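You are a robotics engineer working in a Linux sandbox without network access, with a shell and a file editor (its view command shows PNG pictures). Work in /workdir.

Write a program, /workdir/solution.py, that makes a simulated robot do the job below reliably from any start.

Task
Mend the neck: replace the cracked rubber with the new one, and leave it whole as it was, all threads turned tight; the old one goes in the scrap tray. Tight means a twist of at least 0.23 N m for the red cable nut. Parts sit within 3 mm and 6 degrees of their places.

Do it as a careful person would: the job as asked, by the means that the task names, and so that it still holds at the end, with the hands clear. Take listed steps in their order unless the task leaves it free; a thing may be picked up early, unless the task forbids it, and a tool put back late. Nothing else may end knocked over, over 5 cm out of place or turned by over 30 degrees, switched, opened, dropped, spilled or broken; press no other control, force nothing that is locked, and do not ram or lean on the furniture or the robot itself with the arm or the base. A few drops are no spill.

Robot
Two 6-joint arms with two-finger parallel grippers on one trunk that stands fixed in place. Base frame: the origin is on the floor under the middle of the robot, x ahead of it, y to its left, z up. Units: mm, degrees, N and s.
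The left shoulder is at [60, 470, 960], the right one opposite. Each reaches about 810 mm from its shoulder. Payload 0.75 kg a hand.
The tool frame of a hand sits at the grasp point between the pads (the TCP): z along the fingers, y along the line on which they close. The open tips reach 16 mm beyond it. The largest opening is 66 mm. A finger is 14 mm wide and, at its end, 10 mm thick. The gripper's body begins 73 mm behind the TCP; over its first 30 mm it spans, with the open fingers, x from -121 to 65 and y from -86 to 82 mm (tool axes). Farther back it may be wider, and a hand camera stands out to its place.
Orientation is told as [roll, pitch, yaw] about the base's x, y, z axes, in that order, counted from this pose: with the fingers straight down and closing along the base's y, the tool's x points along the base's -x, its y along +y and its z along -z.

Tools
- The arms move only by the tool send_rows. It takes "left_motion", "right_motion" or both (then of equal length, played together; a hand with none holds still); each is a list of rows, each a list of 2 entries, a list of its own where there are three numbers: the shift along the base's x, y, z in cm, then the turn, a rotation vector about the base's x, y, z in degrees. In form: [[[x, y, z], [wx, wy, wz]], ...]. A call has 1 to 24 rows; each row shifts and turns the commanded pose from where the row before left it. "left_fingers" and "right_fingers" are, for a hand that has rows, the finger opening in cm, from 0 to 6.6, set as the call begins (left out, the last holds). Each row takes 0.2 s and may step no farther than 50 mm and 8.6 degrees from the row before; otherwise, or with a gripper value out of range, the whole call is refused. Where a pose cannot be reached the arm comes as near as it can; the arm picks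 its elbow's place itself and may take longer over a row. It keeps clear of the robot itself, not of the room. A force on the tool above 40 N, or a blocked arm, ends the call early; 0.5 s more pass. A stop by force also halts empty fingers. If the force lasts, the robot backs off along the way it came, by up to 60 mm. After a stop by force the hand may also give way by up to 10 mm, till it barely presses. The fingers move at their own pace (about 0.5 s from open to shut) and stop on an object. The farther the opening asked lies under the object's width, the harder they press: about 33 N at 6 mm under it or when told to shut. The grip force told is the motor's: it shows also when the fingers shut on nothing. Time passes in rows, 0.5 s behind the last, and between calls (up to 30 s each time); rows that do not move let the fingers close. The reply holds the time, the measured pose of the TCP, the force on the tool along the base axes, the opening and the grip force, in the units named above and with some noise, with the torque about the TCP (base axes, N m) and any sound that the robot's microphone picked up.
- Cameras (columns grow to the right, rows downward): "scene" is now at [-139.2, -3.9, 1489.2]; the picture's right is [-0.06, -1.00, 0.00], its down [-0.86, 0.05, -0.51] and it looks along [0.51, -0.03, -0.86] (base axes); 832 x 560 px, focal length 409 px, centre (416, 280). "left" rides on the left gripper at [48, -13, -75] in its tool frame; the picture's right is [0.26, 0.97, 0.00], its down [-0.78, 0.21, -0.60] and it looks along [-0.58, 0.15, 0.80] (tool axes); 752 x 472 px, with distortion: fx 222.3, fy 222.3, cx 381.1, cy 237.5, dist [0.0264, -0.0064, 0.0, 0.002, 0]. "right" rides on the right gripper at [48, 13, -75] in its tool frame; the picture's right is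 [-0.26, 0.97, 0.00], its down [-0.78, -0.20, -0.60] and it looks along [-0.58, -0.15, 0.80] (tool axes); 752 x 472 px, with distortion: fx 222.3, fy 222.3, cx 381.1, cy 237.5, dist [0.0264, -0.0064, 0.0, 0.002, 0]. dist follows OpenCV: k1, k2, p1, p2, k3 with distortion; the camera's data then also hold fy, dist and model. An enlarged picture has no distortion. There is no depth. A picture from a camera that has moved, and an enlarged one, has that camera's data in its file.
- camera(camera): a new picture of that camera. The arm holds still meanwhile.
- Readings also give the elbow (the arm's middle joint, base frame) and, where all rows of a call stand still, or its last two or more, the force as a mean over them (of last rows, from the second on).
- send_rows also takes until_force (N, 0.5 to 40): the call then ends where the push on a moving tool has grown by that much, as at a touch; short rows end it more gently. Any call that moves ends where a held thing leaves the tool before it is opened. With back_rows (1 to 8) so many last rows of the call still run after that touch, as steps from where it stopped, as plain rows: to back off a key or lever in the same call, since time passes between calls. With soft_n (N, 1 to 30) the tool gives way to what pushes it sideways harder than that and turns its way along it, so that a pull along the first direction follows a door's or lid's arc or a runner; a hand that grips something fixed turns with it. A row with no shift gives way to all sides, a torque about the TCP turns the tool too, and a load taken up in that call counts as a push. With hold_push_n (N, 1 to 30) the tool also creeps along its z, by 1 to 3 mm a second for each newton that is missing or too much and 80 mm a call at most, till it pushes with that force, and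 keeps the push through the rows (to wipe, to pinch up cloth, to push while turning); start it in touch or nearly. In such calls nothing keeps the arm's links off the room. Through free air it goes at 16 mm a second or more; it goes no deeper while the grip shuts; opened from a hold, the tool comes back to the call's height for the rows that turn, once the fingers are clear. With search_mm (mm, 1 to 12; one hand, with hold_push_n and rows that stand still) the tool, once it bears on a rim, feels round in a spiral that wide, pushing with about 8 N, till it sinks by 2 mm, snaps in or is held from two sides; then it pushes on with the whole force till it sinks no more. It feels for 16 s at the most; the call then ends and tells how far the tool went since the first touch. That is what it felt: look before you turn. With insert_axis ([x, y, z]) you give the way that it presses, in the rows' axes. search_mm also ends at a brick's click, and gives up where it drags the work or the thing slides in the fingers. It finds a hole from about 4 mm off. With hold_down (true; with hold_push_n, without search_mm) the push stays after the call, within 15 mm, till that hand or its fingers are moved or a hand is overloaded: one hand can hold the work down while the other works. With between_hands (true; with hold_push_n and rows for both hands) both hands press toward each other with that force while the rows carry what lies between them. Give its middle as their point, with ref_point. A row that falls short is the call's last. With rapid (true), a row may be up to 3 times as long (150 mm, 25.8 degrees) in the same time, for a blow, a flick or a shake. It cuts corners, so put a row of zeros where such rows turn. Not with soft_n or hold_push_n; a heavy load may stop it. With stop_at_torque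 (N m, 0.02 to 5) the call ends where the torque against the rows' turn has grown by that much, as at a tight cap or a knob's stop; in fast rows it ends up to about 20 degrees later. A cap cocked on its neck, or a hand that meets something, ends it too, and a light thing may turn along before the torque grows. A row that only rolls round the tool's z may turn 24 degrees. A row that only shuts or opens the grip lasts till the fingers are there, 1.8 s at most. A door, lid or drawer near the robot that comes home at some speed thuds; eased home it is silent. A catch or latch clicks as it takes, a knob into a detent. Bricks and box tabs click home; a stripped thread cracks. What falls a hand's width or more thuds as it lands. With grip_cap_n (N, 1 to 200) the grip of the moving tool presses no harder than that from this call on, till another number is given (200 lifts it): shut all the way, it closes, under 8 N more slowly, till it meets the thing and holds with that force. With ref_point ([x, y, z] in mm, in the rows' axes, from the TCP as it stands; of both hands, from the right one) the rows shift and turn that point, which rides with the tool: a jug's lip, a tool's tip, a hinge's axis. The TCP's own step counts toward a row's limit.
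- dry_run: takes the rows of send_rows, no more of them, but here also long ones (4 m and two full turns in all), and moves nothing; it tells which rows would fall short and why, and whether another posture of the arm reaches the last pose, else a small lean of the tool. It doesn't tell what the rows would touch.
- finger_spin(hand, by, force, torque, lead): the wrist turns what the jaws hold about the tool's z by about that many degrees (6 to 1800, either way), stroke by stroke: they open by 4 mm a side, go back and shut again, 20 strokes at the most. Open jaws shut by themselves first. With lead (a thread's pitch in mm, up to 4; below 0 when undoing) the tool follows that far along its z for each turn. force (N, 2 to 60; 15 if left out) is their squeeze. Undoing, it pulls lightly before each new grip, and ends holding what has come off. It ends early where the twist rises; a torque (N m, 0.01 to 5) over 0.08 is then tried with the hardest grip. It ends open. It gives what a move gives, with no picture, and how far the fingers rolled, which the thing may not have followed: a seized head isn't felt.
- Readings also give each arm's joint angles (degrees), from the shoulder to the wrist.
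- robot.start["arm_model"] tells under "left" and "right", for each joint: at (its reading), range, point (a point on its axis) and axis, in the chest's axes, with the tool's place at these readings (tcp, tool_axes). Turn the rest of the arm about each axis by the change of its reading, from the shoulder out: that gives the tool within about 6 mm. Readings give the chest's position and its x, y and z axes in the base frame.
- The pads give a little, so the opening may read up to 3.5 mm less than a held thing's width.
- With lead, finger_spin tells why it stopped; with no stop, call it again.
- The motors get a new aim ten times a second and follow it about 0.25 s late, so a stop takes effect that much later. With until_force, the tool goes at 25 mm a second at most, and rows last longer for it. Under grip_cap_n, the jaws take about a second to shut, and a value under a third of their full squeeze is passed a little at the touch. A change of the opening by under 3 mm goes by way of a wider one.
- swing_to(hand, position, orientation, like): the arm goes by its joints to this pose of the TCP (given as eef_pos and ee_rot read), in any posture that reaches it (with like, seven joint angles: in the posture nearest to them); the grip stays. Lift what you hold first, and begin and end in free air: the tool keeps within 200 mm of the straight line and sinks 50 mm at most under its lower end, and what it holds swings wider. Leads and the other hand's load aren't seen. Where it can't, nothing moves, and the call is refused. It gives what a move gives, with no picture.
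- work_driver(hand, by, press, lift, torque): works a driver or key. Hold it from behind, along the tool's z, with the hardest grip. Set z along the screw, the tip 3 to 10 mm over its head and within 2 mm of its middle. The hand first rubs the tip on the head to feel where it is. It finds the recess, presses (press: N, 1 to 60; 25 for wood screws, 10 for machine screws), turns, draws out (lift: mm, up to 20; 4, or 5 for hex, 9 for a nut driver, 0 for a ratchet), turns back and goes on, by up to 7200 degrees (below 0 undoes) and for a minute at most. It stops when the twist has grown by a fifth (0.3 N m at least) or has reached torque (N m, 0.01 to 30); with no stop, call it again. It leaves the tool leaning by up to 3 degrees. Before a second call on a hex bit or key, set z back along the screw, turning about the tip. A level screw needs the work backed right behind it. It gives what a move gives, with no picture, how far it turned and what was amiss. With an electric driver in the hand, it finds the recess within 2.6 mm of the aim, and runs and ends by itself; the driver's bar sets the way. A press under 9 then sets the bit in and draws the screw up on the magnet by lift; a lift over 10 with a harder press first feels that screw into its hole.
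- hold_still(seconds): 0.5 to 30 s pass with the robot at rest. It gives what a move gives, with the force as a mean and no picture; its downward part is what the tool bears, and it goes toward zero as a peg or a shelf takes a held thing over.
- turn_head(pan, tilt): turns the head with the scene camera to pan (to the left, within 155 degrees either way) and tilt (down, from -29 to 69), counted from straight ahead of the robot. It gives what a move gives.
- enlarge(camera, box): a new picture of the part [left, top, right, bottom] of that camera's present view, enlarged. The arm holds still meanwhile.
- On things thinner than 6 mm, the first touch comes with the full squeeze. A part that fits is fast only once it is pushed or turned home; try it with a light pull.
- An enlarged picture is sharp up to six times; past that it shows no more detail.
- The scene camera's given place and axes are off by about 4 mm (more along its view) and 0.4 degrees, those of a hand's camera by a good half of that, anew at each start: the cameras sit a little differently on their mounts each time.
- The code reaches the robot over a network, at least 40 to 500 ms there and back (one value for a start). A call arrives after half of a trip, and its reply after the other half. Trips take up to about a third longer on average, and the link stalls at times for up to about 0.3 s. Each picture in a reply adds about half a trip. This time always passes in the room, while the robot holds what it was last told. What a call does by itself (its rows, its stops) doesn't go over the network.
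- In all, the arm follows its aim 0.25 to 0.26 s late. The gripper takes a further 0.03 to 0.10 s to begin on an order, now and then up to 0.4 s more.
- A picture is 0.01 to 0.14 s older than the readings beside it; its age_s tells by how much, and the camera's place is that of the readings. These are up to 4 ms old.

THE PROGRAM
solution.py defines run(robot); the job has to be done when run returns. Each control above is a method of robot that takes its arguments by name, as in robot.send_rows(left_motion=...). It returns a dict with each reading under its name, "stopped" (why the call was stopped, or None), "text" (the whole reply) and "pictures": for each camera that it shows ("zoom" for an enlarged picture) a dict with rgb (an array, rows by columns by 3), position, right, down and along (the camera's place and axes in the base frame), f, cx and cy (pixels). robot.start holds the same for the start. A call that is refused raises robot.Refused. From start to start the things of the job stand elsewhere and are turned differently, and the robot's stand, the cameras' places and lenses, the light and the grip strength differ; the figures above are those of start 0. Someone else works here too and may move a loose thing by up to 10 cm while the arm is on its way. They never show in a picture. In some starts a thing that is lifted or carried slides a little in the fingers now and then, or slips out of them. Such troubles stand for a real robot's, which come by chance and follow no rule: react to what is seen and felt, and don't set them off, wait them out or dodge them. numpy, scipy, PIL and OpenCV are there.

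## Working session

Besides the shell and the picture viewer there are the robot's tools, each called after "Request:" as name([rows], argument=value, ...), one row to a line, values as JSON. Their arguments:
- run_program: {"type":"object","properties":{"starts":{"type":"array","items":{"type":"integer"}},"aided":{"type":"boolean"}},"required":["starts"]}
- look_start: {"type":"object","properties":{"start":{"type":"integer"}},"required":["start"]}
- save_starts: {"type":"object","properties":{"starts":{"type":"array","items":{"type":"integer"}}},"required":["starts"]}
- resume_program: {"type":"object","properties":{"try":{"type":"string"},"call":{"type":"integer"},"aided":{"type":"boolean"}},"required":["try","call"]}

Start 0 reads:
t: 0.0
left_eef_pos: [344.0, 237.4, 1057.4]
left_ee_rot: [0.7, 0.6, -0.2]
left_wrist_force: [0.4, 0.5, 0.4]
left_ft_torque: [-0.02, -0.01, 0.02]
left_opening: 66.0
left_grasp_force: 0.1
left_joint angles: [39.4, 2.0, 0.0, 88.1, -0.1, 90.8, 39.2]
left_elbow: [116.5, 425.3, 1258.9]
right_eef_pos: [283.7, -51.4, 1089.4]
right_ee_rot: [-0.8, 0.4, 0.2]
right_wrist_force: [0.2, 0.1, 0.5]
right_ft_torque: [-0.01, 0.02, 0.02]
right_opening: 66.1
right_grasp_force: 0.1
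right_joint angles: [61.9, 27.7, 0.0, 44.7, 0.0, 108.6, 61.6]
right_elbow: [148.6, -302.3, 1201.3]
chest position: [0.0, 0.0, 959.9]
chest axes: [[1.0, -0.0004, 0.0], [0.0004, 1.0, 0.0], [0.0, 0.0, 1.0]]
head pan, tilt: [-3.3, 59.4]
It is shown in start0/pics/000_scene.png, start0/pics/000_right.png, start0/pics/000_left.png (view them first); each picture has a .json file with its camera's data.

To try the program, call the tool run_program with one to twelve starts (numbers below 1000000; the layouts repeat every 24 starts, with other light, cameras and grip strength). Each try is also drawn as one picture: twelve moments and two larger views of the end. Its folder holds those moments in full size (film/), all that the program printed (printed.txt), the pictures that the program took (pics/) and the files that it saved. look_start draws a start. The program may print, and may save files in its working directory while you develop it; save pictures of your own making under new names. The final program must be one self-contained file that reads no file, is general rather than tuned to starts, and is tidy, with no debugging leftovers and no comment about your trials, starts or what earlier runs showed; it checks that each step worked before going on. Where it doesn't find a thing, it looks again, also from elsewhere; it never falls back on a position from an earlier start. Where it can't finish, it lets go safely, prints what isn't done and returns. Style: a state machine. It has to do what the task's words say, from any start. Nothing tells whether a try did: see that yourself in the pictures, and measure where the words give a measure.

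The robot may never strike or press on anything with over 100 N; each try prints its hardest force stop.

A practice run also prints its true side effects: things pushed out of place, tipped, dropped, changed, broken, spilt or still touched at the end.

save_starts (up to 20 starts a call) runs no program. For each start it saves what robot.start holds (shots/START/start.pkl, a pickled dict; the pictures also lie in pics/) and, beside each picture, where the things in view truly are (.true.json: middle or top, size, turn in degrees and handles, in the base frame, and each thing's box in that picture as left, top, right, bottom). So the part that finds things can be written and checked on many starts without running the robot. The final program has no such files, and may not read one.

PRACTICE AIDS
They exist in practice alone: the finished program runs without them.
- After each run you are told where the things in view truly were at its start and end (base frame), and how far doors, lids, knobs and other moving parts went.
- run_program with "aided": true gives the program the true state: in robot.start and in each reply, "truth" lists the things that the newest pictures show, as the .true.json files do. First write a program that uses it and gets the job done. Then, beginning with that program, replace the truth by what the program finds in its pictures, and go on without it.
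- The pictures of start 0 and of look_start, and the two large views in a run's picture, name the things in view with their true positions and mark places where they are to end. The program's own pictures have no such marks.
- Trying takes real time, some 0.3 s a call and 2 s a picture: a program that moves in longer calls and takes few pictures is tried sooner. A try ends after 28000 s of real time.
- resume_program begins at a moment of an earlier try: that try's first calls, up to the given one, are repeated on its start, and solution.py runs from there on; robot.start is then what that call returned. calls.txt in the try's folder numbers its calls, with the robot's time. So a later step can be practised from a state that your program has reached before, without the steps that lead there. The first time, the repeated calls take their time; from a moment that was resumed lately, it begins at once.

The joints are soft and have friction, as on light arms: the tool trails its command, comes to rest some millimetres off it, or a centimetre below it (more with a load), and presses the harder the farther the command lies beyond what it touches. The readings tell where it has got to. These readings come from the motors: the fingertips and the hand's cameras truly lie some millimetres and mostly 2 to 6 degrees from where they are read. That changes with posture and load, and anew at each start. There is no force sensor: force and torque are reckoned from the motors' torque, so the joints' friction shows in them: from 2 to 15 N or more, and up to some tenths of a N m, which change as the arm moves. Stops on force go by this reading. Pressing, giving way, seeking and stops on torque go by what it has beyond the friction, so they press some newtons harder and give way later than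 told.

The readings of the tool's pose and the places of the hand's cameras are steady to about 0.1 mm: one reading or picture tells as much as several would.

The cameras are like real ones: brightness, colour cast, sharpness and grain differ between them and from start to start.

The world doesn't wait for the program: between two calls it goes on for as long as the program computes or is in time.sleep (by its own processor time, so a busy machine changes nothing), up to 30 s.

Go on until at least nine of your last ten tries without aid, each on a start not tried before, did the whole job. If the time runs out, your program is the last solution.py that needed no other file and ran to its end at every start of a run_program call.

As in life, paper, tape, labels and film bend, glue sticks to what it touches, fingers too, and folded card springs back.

```bash
cd /workdir; ls -laR . | head -50; cat start0/pics/*.json; nproc; free -g; python3 -V; pip list 2>/dev/null
```

```text
.:
total 16
drwxr-xr-x  4 agent agent 4096 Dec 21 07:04 .
drwxr-xr-x 22 root  root  4096 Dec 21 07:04 ..
drwxr-xr-x  2 agent agent 4096 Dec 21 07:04 pics
drwxr-xr-x  3 agent agent 4096 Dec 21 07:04 start0

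./pics:
total 8
drwxr-xr-x 2 agent agent 4096 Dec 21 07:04 .
drwxr-xr-x 4 agent agent 4096 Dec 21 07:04 ..

./start0:
total 12
drwxr-xr-x 3 agent agent 4096 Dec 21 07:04 .
drwxr-xr-x 4 agent agent 4096 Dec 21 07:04 ..
drwxr-xr-x 2 agent agent 4096 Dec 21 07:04 pics

./start0/pics:
total 1484
drwxr-xr-x 2 agent agent   4096 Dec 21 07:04 .
drwxr-xr-x 3 agent agent   4096 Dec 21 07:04 ..
-rw-r--r-- 1 agent agent    270 Jan  1  1970 000_left.json
-rw-r--r-- 1 agent agent 452429 Jan  1  1970 000_left.png
-rw-r--r-- 1 agent agent    271 Jan  1  1970 000_right.json
-rw-r--r-- 1 agent agent 420083 Jan  1  1970 000_right.png
-rw-r--r-- 1 agent agent    196 Jan  1  1970 000_scene.json
-rw-r--r-- 1 agent agent 619651 Jan  1  1970 000_scene.png
{"position": [298.4, 224.8, 1131.6], "right": [-0.2524, 0.9675, 0.0143], "down": [0.7829, 0.1954, 0.5907], "along": [0.5687, 0.1603, -0.8067], "f": 222.3, "cx": 381.1, "cy": 237.5, "fy": 222.3, "dist": [0.0264, -0.0064, 0.0, 0.002, 0], "model": "radial", "age_s": 0.033}{"position": [236.9, -38.2, 1164.1], "right": [0.2527, 0.9674, -0.0159], "down": [0.781, -0.1942, 0.5936], "along": [0.5712, -0.1624, -0.8046], "f": 222.3, "cx": 381.1, "cy": 237.5, "fy": 222.3, "dist": [0.0264, -0.0064, 0.0, 0.002, 0], "model": "radial", "age_s": 0.052}{"position": [-139.2, -3.9, 1489.2], "right": [-0.0588, -0.9983, 0.0], "down": [-0.8594, 0.0506, -0.5088], "along": [0.508, -0.0299, -0.8609], "f": 409.3, "cx": 416.0, "cy": 280.0, "age_s": 0.021}2
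               total        used        free      shared  buff/cache   available
Mem:               3           0           3           0           0           3
Swap:              0           0           0
Python 3.13.15
```

View /workdir/start0/pics/000_scene.png

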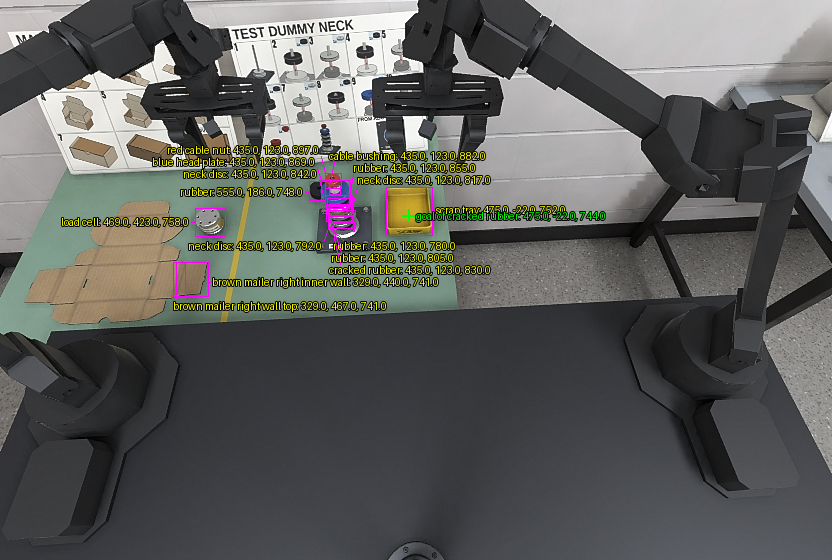

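View /workdir/start0/pics/000_right.png

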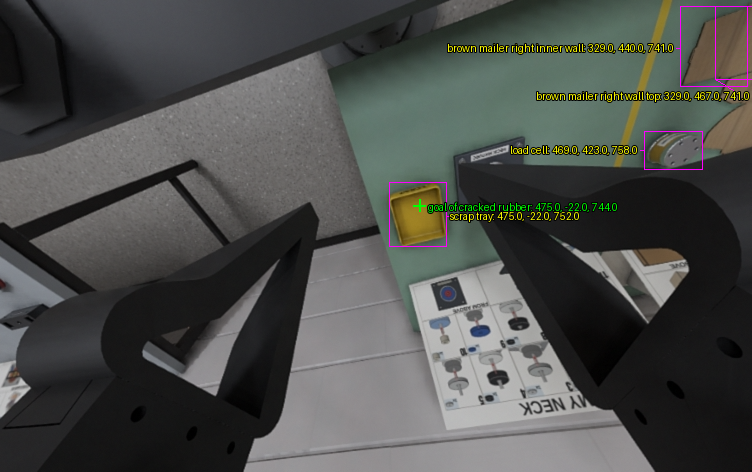

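View /workdir/start0/pics/000_left.png

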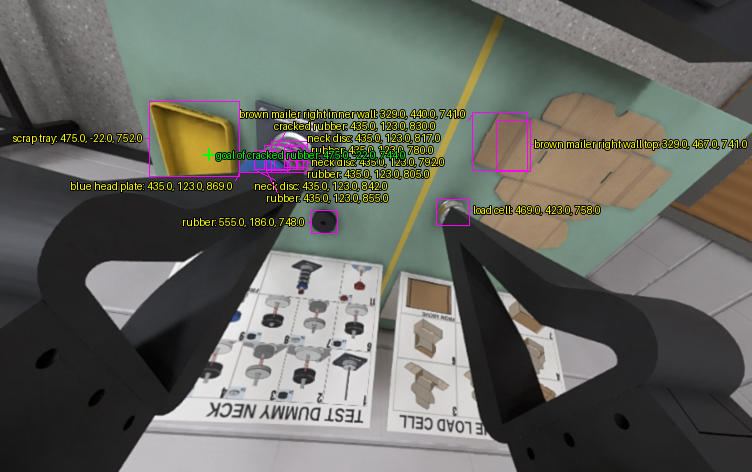

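Request:
save_starts(starts=[0,1,2,3,4,5,6,7,8,9,10,11])

```text
shots/0: start.pkl, pics/000_scene.true.json, pics/000_right.true.json, pics/000_left.true.json
shots/1: start.pkl, pics/000_scene.true.json, pics/000_right.true.json, pics/000_left.true.json
shots/2: start.pkl, pics/000_scene.true.json, pics/000_right.true.json, pics/000_left.true.json
shots/3: start.pkl, pics/000_scene.true.json, pics/000_right.true.json, pics/000_left.true.json
shots/4: start.pkl, pics/000_scene.true.json, pics/000_right.true.json, pics/000_left.true.json
shots/5: start.pkl, pics/000_scene.true.json, pics/000_right.true.json, pics/000_left.true.json
shots/6: start.pkl, pics/000_scene.true.json, pics/000_right.true.json, pics/000_left.true.json
shots/7: start.pkl, pics/000_scene.true.json, pics/000_right.true.json, pics/000_left.true.json
shots/8: start.pkl, pics/000_scene.true.json, pics/000_right.true.json, pics/000_left.true.json
shots/9: start.pkl, pics/000_scene.true.json, pics/000_right.true.json, pics/000_left.true.json
shots/10: start.pkl, pics/000_scene.true.json, pics/000_right.true.json, pics/000_left.true.json
shots/11: start.pkl, pics/000_scene.true.json, pics/000_right.true.json, pics/000_left.true.json
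```

```bash
cd /workdir; python3 -c "
import numpy, scipy, cv2, PIL
print(numpy.__version__, scipy.__version__, cv2.__version__, PIL.__version__)
"; python3 -c "import matplotlib; print(matplotlib.__version__)"; python3 -c "import mujoco"; python3 -c "import sklearn"; python3 -c "import torch"; which gcc g++ cc
```

```text
2.3.5 1.16.1 4.12.0 12.3.0Traceback (most recent call last):
  File "<string>", line 1, in <module>
    import matplotlib; print(matplotlib.__version__)
    ^^^^^^^^^^^^^^^^^
ModuleNotFoundError: No module named 'matplotlib'
Traceback (most recent call last):
  File "<string>", line 1, in <module>
    import sklearn
ModuleNotFoundError: No module named 'sklearn'
Traceback (most recent call last):
  File "<string>", line 1, in <module>
    import torch
ModuleNotFoundError: No module named 'torch'
which: no gcc in (/usr/local/sbin:/usr/local/bin:/usr/sbin:/usr/bin:/sbin:/bin)
which: no g++ in (/usr/local/sbin:/usr/local/bin:/usr/sbin:/usr/bin:/sbin:/bin)
which: no cc in (/usr/local/sbin:/usr/local/bin:/usr/sbin:/usr/bin:/sbin:/bin)
```

Request:
save_starts(starts=[12,13,14,15,16,17,18,19,20,21,22,23])

```text
shots/12: start.pkl, pics/000_scene.true.json, pics/000_right.true.json, pics/000_left.true.json
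shots/13: start.pkl, pics/000_scene.true.json, pics/000_right.true.json, pics/000_left.true.json
shots/14: start.pkl, pics/000_scene.true.json, pics/000_right.true.json, pics/000_left.true.json
shots/15: start.pkl, pics/000_scene.true.json, pics/000_right.true.json, pics/000_left.true.json
shots/16: start.pkl, pics/000_scene.true.json, pics/000_right.true.json, pics/000_left.true.json
shots/17: start.pkl, pics/000_scene.true.json, pics/000_right.true.json, pics/000_left.true.json
shots/18: start.pkl, pics/000_scene.true.json, pics/000_right.true.json, pics/000_left.true.json
shots/19: start.pkl, pics/000_scene.true.json, pics/000_right.true.json, pics/000_left.true.json
shots/20: start.pkl, pics/000_scene.true.json, pics/000_right.true.json, pics/000_left.true.json
shots/21: start.pkl, pics/000_scene.true.json, pics/000_right.true.json, pics/000_left.true.json
shots/22: start.pkl, pics/000_scene.true.json, pics/000_right.true.json, pics/000_left.true.json
shots/23: start.pkl, pics/000_scene.true.json, pics/000_right.true.json, pics/000_left.true.json
```

```bash
cd /workdir; ls -R shots/0; cat shots/0/pics/000_scene.true.json; echo; cat shots/0/pics/000_left.true.json; python3 -c "
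import pickle
d=pickle.load(open('shots/0/start.pkl','rb'))
for k,v in d.items():
    if k=='pictures':
        for c,p in v.items(): print(c,{a:(b if a!='rgb' else b.shape) for a,b in p.items()})
    else: print(k,':',v)
"
```

```text
shots/0:
pics
start.pkl

shots/0/pics:
000_left.json
000_left.png
000_left.true.json
000_right.json
000_right.png
000_right.true.json
000_scene.json
000_scene.png
000_scene.true.json
{"time_s": 0.0, "things": [{"name": "rubber", "centre": [435.0, 123.0, 780.0], "size": [48.0, 48.0, 16.0], "yaw": -90.0, "tilt": 0, "foot_top_z": [772.0, 788.0], "box": [333, 222, 354, 231]}, {"name": "neck disc", "centre": [435.0, 123.0, 792.0], "size": [57.0, 57.0, 9.0], "yaw": -90.0, "tilt": 0, "foot_top_z": [788.0, 797.0], "box": [328, 210, 355, 228]}, {"name": "rubber", "centre": [435.0, 123.0, 805.0], "size": [48.0, 48.0, 16.0], "yaw": -90.0, "tilt": 0, "foot_top_z": [797.0, 813.0], "box": [331, 215, 352, 223]}, {"name": "neck disc", "centre": [435.0, 123.0, 817.0], "size": [57.0, 57.0, 9.0], "yaw": -90.0, "tilt": 0, "foot_top_z": [813.0, 822.0], "box": [326, 204, 353, 221]}, {"name": "rubber", "centre": [555.0, 186.0, 748.0], "size": [48.0, 48.0, 16.0], "yaw": 151.0, "tilt": 0, "foot_top_z": [740.0, 756.0], "box": [309, 181, 325, 200]}, {"name": "neck disc", "centre": [435.0, 123.0, 842.0], "size": [57.0, 57.0, 9.0], "yaw": -90.0, "tilt": 0, "foot_top_z": [838.0, 847.0], "box": [323, 195, 352, 213]}, {"name": "rubber", "centre": [435.0, 123.0, 855.0], "size": [48.0, 48.0, 16.0], "yaw": -90.0, "tilt": 0, "foot_top_z": [847.0, 863.0], "box": [327, 198, 349, 208]}, {"name": "blue head plate", "centre": [435.0, 123.0, 869.0], "size": [57.0, 57.0, 12.0], "yaw": -90.0, "tilt": 0, "foot_top_z": [863.0, 875.0], "box": [321, 180, 350, 205]}, {"name": "cable bushing",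 "centre": [435.0, 123.0, 882.0], "size": [22.0, 22.0, 14.0], "yaw": -90.0, "tilt": 0, "foot_top_z": [875.0, 889.0], "box": [329, 185, 340, 194]}, {"name": "red cable nut", "centre": [435.0, 123.0, 897.0], "size": [30.0, 30.0, 17.0], "yaw": -90.0, "tilt": 0, "foot_top_z": [888.0, 905.0], "box": [325, 173, 341, 188]}, {"name": "cracked rubber", "centre": [435.0, 123.0, 830.0], "size": [48.0, 48.0, 16.0], "yaw": -90.0, "tilt": 0, "foot_top_z": [822.0, 838.0], "box": [329, 206, 351, 216]}, {"name": "neck scrap", "top": [475.0, -22.0, 744.0], "size": [94.0, 114.0], "yaw": -90.0}, {"name": "load cell", "centre": [469.0, 423.0, 758.0], "size": [52.0, 60.0, 36.0], "yaw": -90.0, "tilt": 0, "foot_top_z": [740.0, 776.0], "box": [195, 208, 225, 236]}, {"name": "brown mailer right inner wall", "centre": [329.0, 440.0, 741.0], "handles": [[329.0, 424.0, 741.0]], "moves": "turns", "axis": [-1.0, 0.0, 0.0], "pivot": [329.0, 464.0, 741.0], "now": -0.0, "shut_open": [90.0, 0.0], "box": [176, 262, 208, 296]}, {"name": "brown mailer right wall top", "centre": [329.0, 467.0, 741.0], "moves": "turns", "axis": [-1.0, 0.0, 0.0], "pivot": [329.0, 471.0, 741.0], "now": -0.0, "shut_open": [90.0, 0.0], "box": [173, 262, 185, 296]}, {"name": "scrap tray", "centre": [475.0, -22.0, 752.0], "size": [100.0, 120.0, 25.0], "yaw": -90.0, "tilt": 0, "foot_top_z": [740.0, 765.0], "box": [386, 187, 432, 235]}]}
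{"time_s": 0.0, "things": [{"name": "rubber", "centre": [435.0, 123.0, 780.0], "size": [48.0, 48.0, 16.0], "yaw": -90.0, "tilt": 0, "foot_top_z": [772.0, 788.0], "box": [290, 141, 307, 160]}, {"name": "neck disc", "centre": [435.0, 123.0, 792.0], "size": [57.0, 57.0, 9.0], "yaw": -90.0, "tilt": 0, "foot_top_z": [788.0, 797.0], "box": [271, 141, 307, 172]}, {"name": "rubber", "centre": [435.0, 123.0, 805.0], "size": [48.0, 48.0, 16.0], "yaw": -90.0, "tilt": 0, "foot_top_z": [797.0, 813.0], "box": [284, 146, 303, 167]}, {"name": "neck disc", "centre": [435.0, 123.0, 817.0], "size": [57.0, 57.0, 9.0], "yaw": -90.0, "tilt": 0, "foot_top_z": [813.0, 822.0], "box": [264, 145, 303, 169]}, {"name": "rubber", "centre": [555.0, 186.0, 748.0], "size": [48.0, 48.0, 16.0], "yaw": 151.0, "tilt": 0, "foot_top_z": [740.0, 756.0], "box": [311, 210, 337, 233]}, {"name": "neck disc", "centre": [435.0, 123.0, 842.0], "size": [57.0, 57.0, 9.0], "yaw": -90.0, "tilt": 0, "foot_top_z": [838.0, 847.0], "box": [254, 150, 296, 169]}, {"name": "rubber", "centre": [435.0, 123.0, 855.0], "size": [48.0, 48.0, 16.0], "yaw": -90.0, "tilt": 0, "foot_top_z": [847.0, 863.0], "box": [266, 156, 289, 170]}, {"name": "blue head plate", "centre": [435.0, 123.0, 869.0], "size": [57.0, 57.0, 12.0], "yaw": -90.0, "tilt": 0, "foot_top_z": [863.0, 875.0], "box": [239, 155, 287, 172]}, {"name": "cable bushing", "centre": [435.0, 123.0, 882.0], "size": [22.0, 22.0, 14.0], "yaw": -90.0, "tilt": 0, "foot_top_z": [875.0, 889.0]}, {"name": "red cable nut", "centre": [435.0, 123.0, 897.0], "size": [30.0, 30.0, 17.0], "yaw": -90.0, "tilt": 0, "foot_top_z": [888.0, 905.0]}, {"name": "cracked rubber", "centre": [435.0, 123.0, 830.0], "size": [48.0, 48.0, 16.0], "yaw": -90.0, "tilt": 0, "foot_top_z": [822.0, 838.0], "box": [274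, 150, 297, 169]}, {"name": "neck scrap", "top": [475.0, -22.0, 744.0], "size": [94.0, 114.0], "yaw": -90.0}, {"name": "load cell", "centre": [469.0, 423.0, 758.0], "size": [52.0, 60.0, 36.0], "yaw": -90.0, "tilt": 0, "foot_top_z": [740.0, 776.0], "box": [436, 199, 469, 225]}, {"name": "brown mailer right inner wall", "centre": [329.0, 440.0, 741.0], "handles": [[329.0, 424.0, 741.0]], "moves": "turns", "axis": [-1.0, 0.0, 0.0], "pivot": [329.0, 464.0, 741.0], "now": -0.0, "shut_open": [90.0, 0.0], "box": [472, 112, 527, 170]}, {"name": "brown mailer right wall top", "centre": [329.0, 467.0, 741.0], "moves": "turns", "axis": [-1.0, 0.0, 0.0], "pivot": [329.0, 471.0, 741.0], "now": -0.0, "shut_open": [90.0, 0.0], "box": [496, 120, 530, 171]}, {"name": "scrap tray", "centre": [475.0, -22.0, 752.0], "size": [100.0, 120.0, 25.0], "yaw": -90.0, "tilt": 0, "foot_top_z": [740.0, 765.0], "box": [149, 101, 239, 176]}]}stopped : None
text : t: 0.0
left_eef_pos: [344.0, 237.4, 1057.4]
left_ee_rot: [0.7, 0.6, -0.2]
left_wrist_force: [0.4, 0.5, 0.4]
left_ft_torque: [-0.02, -0.01, 0.02]
left_opening: 66.0
left_grasp_force: 0.1
left_joint angles: [39.4, 2.0, 0.0, 88.1, -0.1, 90.8, 39.2]
left_elbow: [116.5, 425.3, 1258.9]
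right_eef_pos: [283.7, -51.4, 1089.4]
right_ee_rot: [-0.8, 0.4, 0.2]
right_wrist_force: [0.2, 0.1, 0.5]
right_ft_torque: [-0.01, 0.02, 0.02]
right_opening: 66.1
right_grasp_force: 0.1
right_joint angles: [61.9, 27.7, 0.0, 44.7, 0.0, 108.6, 61.6]
right_elbow: [148.6, -302.3, 1201.3]
chest position: [0.0, 0.0, 959.9]
chest axes: [[1.0, -0.0004, 0.0], [0.0004, 1.0, 0.0], [0.0, 0.0, 1.0]]
head pan, tilt: [-3.3, 59.4]
t : 0.0
left_eef_pos : [344.0, 237.4, 1057.4]
left_ee_rot : [0.7, 0.6, -0.2]
left_wrist_force : [0.4, 0.5, 0.4]
left_ft_torque : [-0.02, -0.01, 0.02]
left_opening : 66.0
left_grasp_force : 0.1
left_joint angles : [39.4, 2.0, 0.0, 88.1, -0.1, 90.8, 39.2]
left_elbow : [116.5, 425.3, 1258.9]
right_eef_pos : [283.7, -51.4, 1089.4]
right_ee_rot : [-0.8, 0.4, 0.2]
right_wrist_force : [0.2, 0.1, 0.5]
right_ft_torque : [-0.01, 0.02, 0.02]
right_opening : 66.1
right_grasp_force : 0.1
right_joint angles : [61.9, 27.7, 0.0, 44.7, 0.0, 108.6, 61.6]
right_elbow : [148.6, -302.3, 1201.3]
chest position : [0.0, 0.0, 959.9]
chest axes : [[1.0, -0.0004, 0.0], [0.0004, 1.0, 0.0], [0.0, 0.0, 1.0]]
head pan, tilt : [-3.3, 59.4]
scene {'position': array([-139.2,   -3.9, 1489.2]), 'right': array([-0.0588, -0.9983,  0.    ]), 'down': array([-0.8594,  0.0506, -0.5088]), 'along': array([ 0.508 , -0.0299, -0.8609]), 'f': 409.3, 'cx': 416.0, 'cy': 280.0, 'age_s': 0.021, 'rgb': (560, 832, 3)}
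right {'position': array([ 236.9,  -38.2, 1164.1]), 'right': array([ 0.2527,  0.9674, -0.0159]), 'down': array([ 0.781 , -0.1942,  0.5936]), 'along': array([ 0.5712, -0.1624, -0.8046]), 'f': 222.3, 'cx': 381.1, 'cy': 237.5, 'fy': 222.3, 'dist': array([ 0.0264, -0.0064,  0.    ,  0.002 ,  0.    ]), 'model': 'radial', 'age_s': 0.052, 'rgb': (472, 752, 3)}
left {'position': array([ 298.4,  224.8, 1131.6]), 'right': array([-0.2524,  0.9675,  0.0143]), 'down': array([0.7829, 0.1954, 0.5907]), 'along': array([ 0.5687,  0.1603, -0.8067]), 'f': 222.3, 'cx': 381.1, 'cy': 237.5, 'fy': 222.3, 'dist': array([ 0.0264, -0.0064,  0.    ,  0.002 ,  0.    ]), 'model': 'radial', 'age_s': 0.033, 'rgb': (472, 752, 3)}
arm_model : {'left': {'at': [39.38, 2.01, 0.0, 88.11, -0.14, 90.78, 39.2], 'range': [[-175.0, 175.0], [-104.0, 70.0], [0.0, 0.0], [2.0, 178.0], [-175.0, 175.0], [-105.0, 126.0], [-175.0, 175.0]], 'point': [[60.0, 470.0, -48.0], [60.0, 470.0, 0.0], [60.0, 470.0, 0.0], [114.1, 425.6, 297.7], [268.7, 298.7, 297.3], [346.0, 235.2, 297.1], [344.9, 236.5, 192.4]], 'axis': [[0.0, 0.0, -1.0], [0.6344, 0.773, 0.0], [0.0, 0.0, 0.0], [0.6344, 0.773, 0.0], [-0.773, 0.6344, 0.0021], [0.6344, 0.773, 0.0025], [0.0106, -0.0119, 0.9999]], 'slides': [False, False, False, False, False, False, False], 'tcp': [344.0, 237.6, 97.4], 'tool_axes': [[-0.9999, 0.0023, 0.0098], [0.0024, 0.9999, 0.0118], [-0.0098, 0.0118, -0.9999]]}, 'right': {'at': [61.87, 27.68, 0.0, 44.66, -0.02, 108.6, 61.56], 'range': [[-175.0, 175.0], [-104.0, 70.0], [0.0, 0.0], [2.0, 178.0], [-175.0, 175.0], [-105.0, 126.0], [-175.0, 175.0]], 'point': [[60.0, -470.0, -48.1], [60.0, -470.0, 0.0], [60.0, -470.0, 0.0], [150.6, -300.6, 238.0], [240.4, -132.5, 298.7], [285.3, -48.5, 329.0], [284.6, -50.0, 224.3]], 'axis': [[0.0, 0.0, 1.0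], [-0.8819, 0.4715, 0.0], [0.0, 0.0, 0.0], [-0.8819, 0.4715, 0.0], [0.4493, 0.8403, 0.3034], [-0.8818, 0.4716, -0.0003], [-0.0075, -0.0146, -0.9999]], 'slides': [False, False, False, False, False, False, False], 'tcp': [283.9, -51.4, 129.3], 'tool_axes': [[-1.0, -0.0045, 0.0067], [-0.0046, 0.9999, -0.0146], [-0.0067, -0.0146, -0.9999]]}}
```

```bash
cd /workdir; python3 -c "
import json,pickle
for s in range(24):
    th={}
    for c in ['scene','left','right']:
        d=json.load(open(f'shots/{s}/pics/000_{c}.true.json'))
        for t in d['things']:
            th[(t['name'],tuple(t.get('centre',t.get('top',[]))))]=t
    st=pickle.load(open(f'shots/{s}/start.pkl','rb'))
    print('==',s,st['left_eef_pos'],st['right_eef_pos'],st['head pan, tilt'],st['chest position'],st['pictures']['scene']['position'],st['pictures']['scene']['f'],st['pictures']['left']['f'])
    nut=[t for t in th.values() if t['name']=='red cable nut']
    nx=nut[0]['centre'] if nut else None
    for k,t in sorted(th.items(), key=lambda kv: kv[0][1][2]):
        if 'mailer' in t['name']: continue
        if t['name'] in('rubber','neck disc','cable bushing') and nx and abs(k[1][0]-nx[0])<3 and abs(k[1][1]-nx[1])<3: continue
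        print('   ',t['name'],k[1],t.get('size'),t.get('yaw'))
"
```

```text
== 0 [344.0, 237.4, 1057.4] [283.7, -51.4, 1089.4] [-3.3, 59.4] [0.0, 0.0, 959.9] [-139.2   -3.9 1489.2] 409.3 222.3
    neck scrap (475.0, -22.0, 744.0) [94.0, 114.0] -90.0
    rubber (555.0, 186.0, 748.0) [48.0, 48.0, 16.0] 151.0
    scrap tray (475.0, -22.0, 752.0) [100.0, 120.0, 25.0] -90.0
    load cell (469.0, 423.0, 758.0) [52.0, 60.0, 36.0] -90.0
    cracked rubber (435.0, 123.0, 830.0) [48.0, 48.0, 16.0] -90.0
    blue head plate (435.0, 123.0, 869.0) [57.0, 57.0, 12.0] -90.0
    red cable nut (435.0, 123.0, 897.0) [30.0, 30.0, 17.0] -90.0
== 1 [360.1, 212.1, 1056.8] [282.1, -60.6, 1056.1] [12.5, 59.9] [0.3, -0.1, 960.0] [-141.2   14.7 1488.6] 360.2 222.3
    neck scrap (475.0, -72.0, 744.0) [94.0, 114.0] -90.0
    rubber (307.0, 39.0, 748.0) [48.0, 48.0, 16.0] 131.0
    scrap tray (475.0, -72.0, 752.0) [100.0, 120.0, 25.0] -90.0
    load cell (469.0, 373.0, 758.0) [52.0, 60.0, 36.0] -90.0
    cracked rubber (435.0, 73.0, 830.0) [48.0, 48.0, 16.0] -90.0
    blue head plate (435.0, 73.0, 869.0) [57.0, 57.0, 12.0] -90.0
    red cable nut (435.0, 73.0, 897.0) [30.0, 30.0, 17.0] -90.0
== 2 [289.5, 203.4, 1119.1] [282.6, -58.9, 1056.4] [12.8, 43.2] [0.2, -0.1, 960.0] [-125.4   18.5 1510.8] 327.2 222.3
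    neck scrap (475.0, -72.0, 744.0) [94.0, 114.0] -90.0
    rubber (377.0, 196.0, 748.0) [48.0, 48.0, 16.0] -12.0
    scrap tray (475.0, -72.0, 752.0) [100.0, 120.0, 25.0] -90.0
    load cell (469.0, 373.0, 758.0) [52.0, 60.0, 36.0] -90.0
    cracked rubber (435.0, 73.0, 830.0) [48.0, 48.0, 16.0] -90.0
    blue head plate (435.0, 73.0, 869.0) [57.0, 57.0, 12.0] -90.0
    red cable nut (435.0, 73.0, 897.0) [30.0, 30.0, 17.0] -90.0
== 3 [345.6, 234.0, 1057.3] [281.9, -59.1, 1056.3] [19.9, 44.7] [-0.0, 0.3, 960.1] [-129.4   28.1 1508.6] 359.4 222.3
    neck scrap (525.0, -72.0, 744.0) [94.0, 114.0] -90.0
    rubber (368.0, 256.0, 748.0) [48.0, 48.0, 16.0] 126.0
    load cell (519.0, 373.0, 758.0) [52.0, 60.0, 36.0] -90.0
    cracked rubber (485.0, 73.0, 830.0) [48.0, 48.0, 16.0] -90.0
    blue head plate (485.0, 73.0, 869.0) [57.0, 57.0, 12.0] -90.0
    red cable nut (485.0, 73.0, 897.0) [30.0, 30.0, 17.0] -90.0
== 4 [300.9, 186.5, 1101.2] [286.8, -29.6, 1055.8] [-13.1, 43.6] [0.0, 0.1, 959.9] [-125.8  -18.9 1510.2] 396.6 222.3
    neck scrap (475.0, -22.0, 744.0) [94.0, 114.0] -90.0
    rubber (547.0, 158.0, 748.0) [48.0, 48.0, 16.0] 34.0
    scrap tray (475.0, -22.0, 752.0) [100.0, 120.0, 25.0] -90.0
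    load cell (469.0, 423.0, 758.0) [52.0, 60.0, 36.0] -90.0
    cracked rubber (435.0, 123.0, 830.0) [48.0, 48.0, 16.0] -90.0
    blue head plate (435.0, 123.0, 869.0) [57.0, 57.0, 12.0] -90.0
    red cable nut (435.0, 123.0, 897.0) [30.0, 30.0, 17.0] -90.0
== 5 [287.2, 207.5, 1143.8] [281.0, -62.7, 1056.3] [16.2, 59.7] [0.0, 0.1, 960.1] [-142.    18.8 1488.8] 330.5 222.3
    neck scrap (525.0, -22.0, 744.0) [94.0, 114.0] -90.0
    rubber (418.0, 250.0, 748.0) [48.0, 48.0, 16.0] 162.0
    scrap tray (525.0, -22.0, 752.0) [100.0, 120.0, 25.0] -90.0
    cracked rubber (485.0, 123.0, 830.0) [48.0, 48.0, 16.0] -90.0
    blue head plate (485.0, 123.0, 869.0) [57.0, 57.0, 12.0] -90.0
    red cable nut (485.0, 123.0, 897.0) [30.0, 30.0, 17.0] -90.0
== 6 [330.3, 257.1, 1112.5] [278.6, -74.4, 1056.1] [4.4, 37.4] [-0.2, -0.1, 960.0] [-119.6    6.8 1519.4] 373.1 222.3
    neck scrap (525.0, -72.0, 744.0) [94.0, 114.0] -90.0
    rubber (482.0, 292.0, 748.0) [48.0, 48.0, 16.0] 115.0
    scrap tray (525.0, -72.0, 752.0) [100.0, 120.0, 25.0] -90.0
    load cell (519.0, 373.0, 758.0) [52.0, 60.0, 36.0] -90.0
    cracked rubber (485.0, 73.0, 830.0) [48.0, 48.0, 16.0] -90.0
    blue head plate (485.0, 73.0, 869.0) [57.0, 57.0, 12.0] -90.0
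    red cable nut (485.0, 73.0, 897.0) [30.0, 30.0, 17.0] -90.0
== 7 [326.6, 134.4, 1056.5] [326.7, -133.2, 1056.6] [-9.2, 47.8] [-0.0, -0.1, 959.9] [-127.7  -12.7 1503.6] 406.0 222.3
    neck scrap (425.0, -172.0, 744.0) [94.0, 114.0] -90.0
    rubber (413.0, 95.0, 748.0) [48.0, 48.0, 16.0] 48.0
    scrap tray (425.0, -172.0, 752.0) [100.0, 120.0, 25.0] -90.0
    load cell (419.0, 273.0, 758.0) [52.0, 60.0, 36.0] -90.0
    cracked rubber (385.0, -27.0, 830.0) [48.0, 48.0, 16.0] -90.0
    blue head plate (385.0, -27.0, 869.0) [57.0, 57.0, 12.0] -90.0
    red cable nut (385.0, -27.0, 897.0) [30.0, 30.0, 17.0] -90.0
== 8 [332.8, 253.9, 1098.5] [285.2, -42.4, 1055.8] [-14.1, 46.6] [-0.0, 0.2, 960.0] [-128.5  -19.6 1505.9] 335.3 222.3
    neck scrap (475.0, -22.0, 744.0) [94.0, 114.0] -90.0
    rubber (542.0, 210.0, 748.0) [48.0, 48.0, 16.0] 89.0
    scrap tray (475.0, -22.0, 752.0) [100.0, 120.0, 25.0] -90.0
    load cell (469.0, 423.0, 758.0) [52.0, 60.0, 36.0] -90.0
    cracked rubber (435.0, 123.0, 830.0) [48.0, 48.0, 16.0] -90.0
    blue head plate (435.0, 123.0, 869.0) [57.0, 57.0, 12.0] -90.0
    red cable nut (435.0, 123.0, 897.0) [30.0, 30.0, 17.0] -90.0
== 9 [308.2, 173.4, 1091.9] [269.4, -103.4, 1088.2] [16.3, 51.4] [0.2, -0.2, 960.2] [-133.6   21.6 1499.3] 377.2 222.3
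    neck scrap (475.0, -122.0, 744.0) [94.0, 114.0] -90.0
    rubber (358.0, 126.0, 748.0) [48.0, 48.0, 16.0] -35.0
    scrap tray (475.0, -122.0, 752.0) [100.0, 120.0, 25.0] -90.0
    load cell (469.0, 323.0, 758.0) [52.0, 60.0, 36.0] -90.0
    cracked rubber (435.0, 23.0, 830.0) [48.0, 48.0, 16.0] -90.0
    blue head plate (435.0, 23.0, 869.0) [57.0, 57.0, 12.0] -90.0
    red cable nut (435.0, 23.0, 897.0) [30.0, 30.0, 17.0] -90.0
== 10 [282.5, 213.9, 1118.1] [287.2, -27.9, 1055.5] [16.3, 50.5] [-0.1, -0.2, 960.1] [-132.8   21.8 1500.5] 398.7 222.3
    neck scrap (475.0, -22.0, 744.0) [94.0, 114.0] -90.0
    rubber (308.0, 92.0, 748.0) [48.0, 48.0, 16.0] -55.0
    scrap tray (475.0, -22.0, 752.0) [100.0, 120.0, 25.0] -90.0
    cracked rubber (435.0, 123.0, 830.0) [48.0, 48.0, 16.0] -90.0
    blue head plate (435.0, 123.0, 869.0) [57.0, 57.0, 12.0] -90.0
    red cable nut (435.0, 123.0, 897.0) [30.0, 30.0, 17.0] -90.0
== 11 [326.9, 133.1, 1056.7] [312.2, -163.8, 1057.2] [-6.5, 49.4] [0.1, -0.1, 959.8] [-129.1   -8.9 1502. ] 329.8 222.3
    neck scrap (348.0, 118.0, 744.0) [94.0, 114.0] -70.0
    rubber (497.0, 41.0, 748.0) [48.0, 48.0, 16.0] -30.0
    scrap tray (348.0, 118.0, 752.0) [100.0, 120.0, 25.0] -70.0
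    load cell (419.0, 273.0, 758.0) [52.0, 60.0, 36.0] -90.0
    cracked rubber (385.0, -27.0, 830.0) [48.0, 48.0, 16.0] -90.0
    blue head plate (385.0, -27.0, 869.0) [57.0, 57.0, 12.0] -90.0
    red cable nut (385.0, -27.0, 897.0) [30.0, 30.0, 17.0] -90.0
== 12 [338.2, 245.6, 1058.0] [281.5, -61.0, 1055.7] [-12.9, 57.0] [0.0, 0.0, 960.0] [-138.2  -15.7 1492. ] 383.8 222.3
    neck scrap (475.0, -22.0, 744.0) [94.0, 114.0] -90.0
    rubber (305.0, 65.0, 748.0) [48.0, 48.0, 16.0] 167.0
    scrap tray (475.0, -22.0, 752.0) [100.0, 120.0, 25.0] -90.0
    load cell (469.0, 423.0, 758.0) [52.0, 60.0, 36.0] -90.0
    cracked rubber (435.0, 123.0, 830.0) [48.0, 48.0, 16.0] -90.0
    blue head plate (435.0, 123.0, 869.0) [57.0, 57.0, 12.0] -90.0
    red cable nut (435.0, 123.0, 897.0) [30.0, 30.0, 17.0] -90.0
== 13 [303.8, 181.5, 1094.9] [276.5, -83.9, 1056.0] [5.6, 50.2] [-0.1, 0.2, 960.2] [-129.8    7.7 1500.9] 430.1 222.3
    neck scrap (376.0, 150.0, 744.0) [94.0, 114.0] -5.0
    rubber (581.0, -46.0, 748.0) [48.0, 48.0, 16.0] 122.0
    scrap tray (376.0, 150.0, 752.0) [100.0, 120.0, 25.0] -5.0
    load cell (469.0, 323.0, 758.0) [52.0, 60.0, 36.0] -90.0
    cracked rubber (435.0, 23.0, 830.0) [48.0, 48.0, 16.0] -90.0
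    blue head plate (435.0, 23.0, 869.0) [57.0, 57.0, 12.0] -90.0
    red cable nut (435.0, 23.0, 897.0) [30.0, 30.0, 17.0] -90.0
== 14 [278.5, 76.2, 1056.2] [319.2, -150.7, 1056.9] [16.9, 40.5] [0.1, 0.1, 959.9] [-125.1   25.  1514.8] 313.9 222.3
    neck scrap (475.0, -172.0, 744.0) [94.0, 114.0] -90.0
    rubber (376.0, 134.0, 748.0) [48.0, 48.0, 16.0] 47.0
    scrap tray (475.0, -172.0, 752.0) [100.0, 120.0, 25.0] -90.0
    load cell (469.0, 273.0, 758.0) [52.0, 60.0, 36.0] -90.0
    cracked rubber (435.0, -27.0, 830.0) [48.0, 48.0, 16.0] -90.0
    blue head plate (435.0, -27.0, 869.0) [57.0, 57.0, 12.0] -90.0
    red cable nut (435.0, -27.0, 897.0) [30.0, 30.0, 17.0] -90.0
== 15 [339.9, 301.4, 1092.8] [287.9, -17.2, 1055.6] [-0.6, 43.9] [0.0, -0.0, 960.1] [-1.2390e+02 -8.0000e-01  1.5098e+03] 424.6 222.3
    neck scrap (475.0, -22.0, 744.0) [94.0, 114.0] -90.0
    rubber (481.0, 316.0, 748.0) [48.0, 48.0, 16.0] 95.0
    scrap tray (475.0, -22.0, 752.0) [100.0, 120.0, 25.0] -90.0
    load cell (469.0, 423.0, 758.0) [52.0, 60.0, 36.0] -90.0
    cracked rubber (435.0, 123.0, 830.0) [48.0, 48.0, 16.0] -90.0
    blue head plate (435.0, 123.0, 869.0) [57.0, 57.0, 12.0] -90.0
    red cable nut (435.0, 123.0, 897.0) [30.0, 30.0, 17.0] -90.0
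== 16 [268.6, 108.6, 1084.0] [260.4, -124.9, 1102.1] [-13.2, 59.5] [-0.1, -0.0, 959.9] [-141.   -15.5 1489. ] 369.8 222.3
    neck scrap (425.0, -172.0, 744.0) [94.0, 114.0] -90.0
    rubber (372.0, 121.0, 748.0) [48.0, 48.0, 16.0] 137.0
    scrap tray (425.0, -172.0, 752.0) [100.0, 120.0, 25.0] -90.0
    load cell (419.0, 273.0, 758.0) [52.0, 60.0, 36.0] -90.0
    cracked rubber (385.0, -27.0, 830.0) [48.0, 48.0, 16.0] -90.0
    blue head plate (385.0, -27.0, 869.0) [57.0, 57.0, 12.0] -90.0
    red cable nut (385.0, -27.0, 897.0) [30.0, 30.0, 17.0] -90.0
== 17 [286.8, 25.7, 1055.6] [316.5, -273.2, 1058.7] [-5.3, 56.0] [-0.1, 0.1, 960.1] [-135.5   -6.6 1493.3] 319.8 222.3
    neck scrap (425.0, -272.0, 744.0) [94.0, 114.0] -90.0
    rubber (495.0, -92.0, 748.0) [48.0, 48.0, 16.0] 129.0
    scrap tray (425.0, -272.0, 752.0) [100.0, 120.0, 25.0] -90.0
    load cell (419.0, 173.0, 758.0) [52.0, 60.0, 36.0] -90.0
    cracked rubber (385.0, -127.0, 830.0) [48.0, 48.0, 16.0] -90.0
    blue head plate (385.0, -127.0, 869.0) [57.0, 57.0, 12.0] -90.0
    red cable nut (385.0, -127.0, 897.0) [30.0, 30.0, 17.0] -90.0
== 18 [309.5, 171.5, 1057.4] [284.5, -47.3, 1055.9] [-3.6, 56.2] [0.0, 0.1, 960.0] [-135.7   -4.4 1493.1] 336.6 222.3
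    neck scrap (475.0, -72.0, 744.0) [94.0, 114.0] -90.0
    rubber (309.0, 166.0, 748.0) [48.0, 48.0, 16.0] -131.0
    scrap tray (475.0, -72.0, 752.0) [100.0, 120.0, 25.0] -90.0
    load cell (469.0, 373.0, 758.0) [52.0, 60.0, 36.0] -90.0
    cracked rubber (435.0, 73.0, 830.0) [48.0, 48.0, 16.0] -90.0
    blue head plate (435.0, 73.0, 869.0) [57.0, 57.0, 12.0] -90.0
    red cable nut (435.0, 73.0, 897.0) [30.0, 30.0, 17.0] -90.0
== 19 [309.8, 281.4, 1171.2] [282.8, -56.6, 1055.9] [1.2, 56.2] [0.1, 0.1, 960.0] [-135.5    1.5 1493.1] 353.1 222.3
    neck scrap (475.0, -22.0, 744.0) [94.0, 114.0] -90.0
    rubber (302.0, 132.0, 748.0) [48.0, 48.0, 16.0] 128.0
    scrap tray (475.0, -22.0, 752.0) [100.0, 120.0, 25.0] -90.0
    cracked rubber (435.0, 123.0, 830.0) [48.0, 48.0, 16.0] -90.0
    blue head plate (435.0, 123.0, 869.0) [57.0, 57.0, 12.0] -90.0
    red cable nut (435.0, 123.0, 897.0) [30.0, 30.0, 17.0] -90.0
== 20 [275.1, 87.8, 1056.7] [329.6, -256.9, 1058.0] [-8.9, 39.1] [-0.1, -0.1, 960.0] [-121.4  -13.5 1516.9] 339.1 222.3
    neck scrap (475.0, -222.0, 744.0) [94.0, 114.0] -90.0
    rubber (464.0, 112.0, 748.0) [48.0, 48.0, 16.0] 131.0
    scrap tray (475.0, -222.0, 752.0) [100.0, 120.0, 25.0] -90.0
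    load cell (469.0, 223.0, 758.0) [52.0, 60.0, 36.0] -90.0
    cracked rubber (435.0, -77.0, 830.0) [48.0, 48.0, 16.0] -90.0
    blue head plate (435.0, -77.0, 869.0) [57.0, 57.0, 12.0] -90.0
    red cable nut (435.0, -77.0, 897.0) [30.0, 30.0, 17.0] -90.0
== 21 [271.9, 226.5, 1165.9] [285.0, -44.0, 1056.3] [26.4, 44.0] [-0.0, -0.1, 960.1] [-132.6   37.  1509.6] 318.9 222.3
    neck scrap (475.0, -22.0, 744.0) [94.0, 114.0] -90.0
    rubber (449.0, 251.0, 748.0) [48.0, 48.0, 16.0] 51.0
    scrap tray (475.0, -22.0, 752.0) [100.0, 120.0, 25.0] -90.0
    cracked rubber (435.0, 123.0, 830.0) [48.0, 48.0, 16.0] -90.0
    blue head plate (435.0, 123.0, 869.0) [57.0, 57.0, 12.0] -90.0
    red cable nut (435.0, 123.0, 897.0) [30.0, 30.0, 17.0] -90.0
== 22 [325.7, 136.0, 1056.8] [261.7, -122.1, 1101.8] [1.3, 40.3] [0.1, 0.2, 960.2] [-121.2    1.9 1515.1] 429.1 222.3
    neck scrap (475.0, -122.0, 744.0) [94.0, 114.0] -90.0
    rubber (483.0, 171.0, 748.0) [48.0, 48.0, 16.0] -21.0
    load cell (469.0, 323.0, 758.0) [52.0, 60.0, 36.0] -90.0
    cracked rubber (435.0, 23.0, 830.0) [48.0, 48.0, 16.0] -90.0
    blue head plate (435.0, 23.0, 869.0) [57.0, 57.0, 12.0] -90.0
    red cable nut (435.0, 23.0, 897.0) [30.0, 30.0, 17.0] -90.0
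== 23 [298.0, 294.0, 1177.8] [288.4, -12.2, 1055.8] [17.6, 48.9] [0.1, 0.0, 959.8] [-131.9   23.8 1502.7] 427.9 222.3
    neck scrap (475.0, -22.0, 744.0) [94.0, 114.0] -90.0
    rubber (485.0, 317.0, 748.0) [48.0, 48.0, 16.0] 137.0
    scrap tray (475.0, -22.0, 752.0) [100.0, 120.0, 25.0] -90.0
    cracked rubber (435.0, 123.0, 830.0) [48.0, 48.0, 16.0] -90.0
    blue head plate (435.0, 123.0, 869.0) [57.0, 57.0, 12.0] -90.0
    red cable nut (435.0, 123.0, 897.0) [30.0, 30.0, 17.0] -90.0
```

```bash
cd /workdir; python3 -c "
from PIL import Image
W=Image.new('RGB',(4*480,6*300))
for s in range(24):
    im=Image.open(f'shots/{s}/pics/000_scene.png').crop((120,0,720,375)).resize((480,300),Image.LANCZOS)
    W.paste(im,((s%4)*480,(s//4)*300))
W.save('m_scene.png')
"
```

```text
(no output)
```

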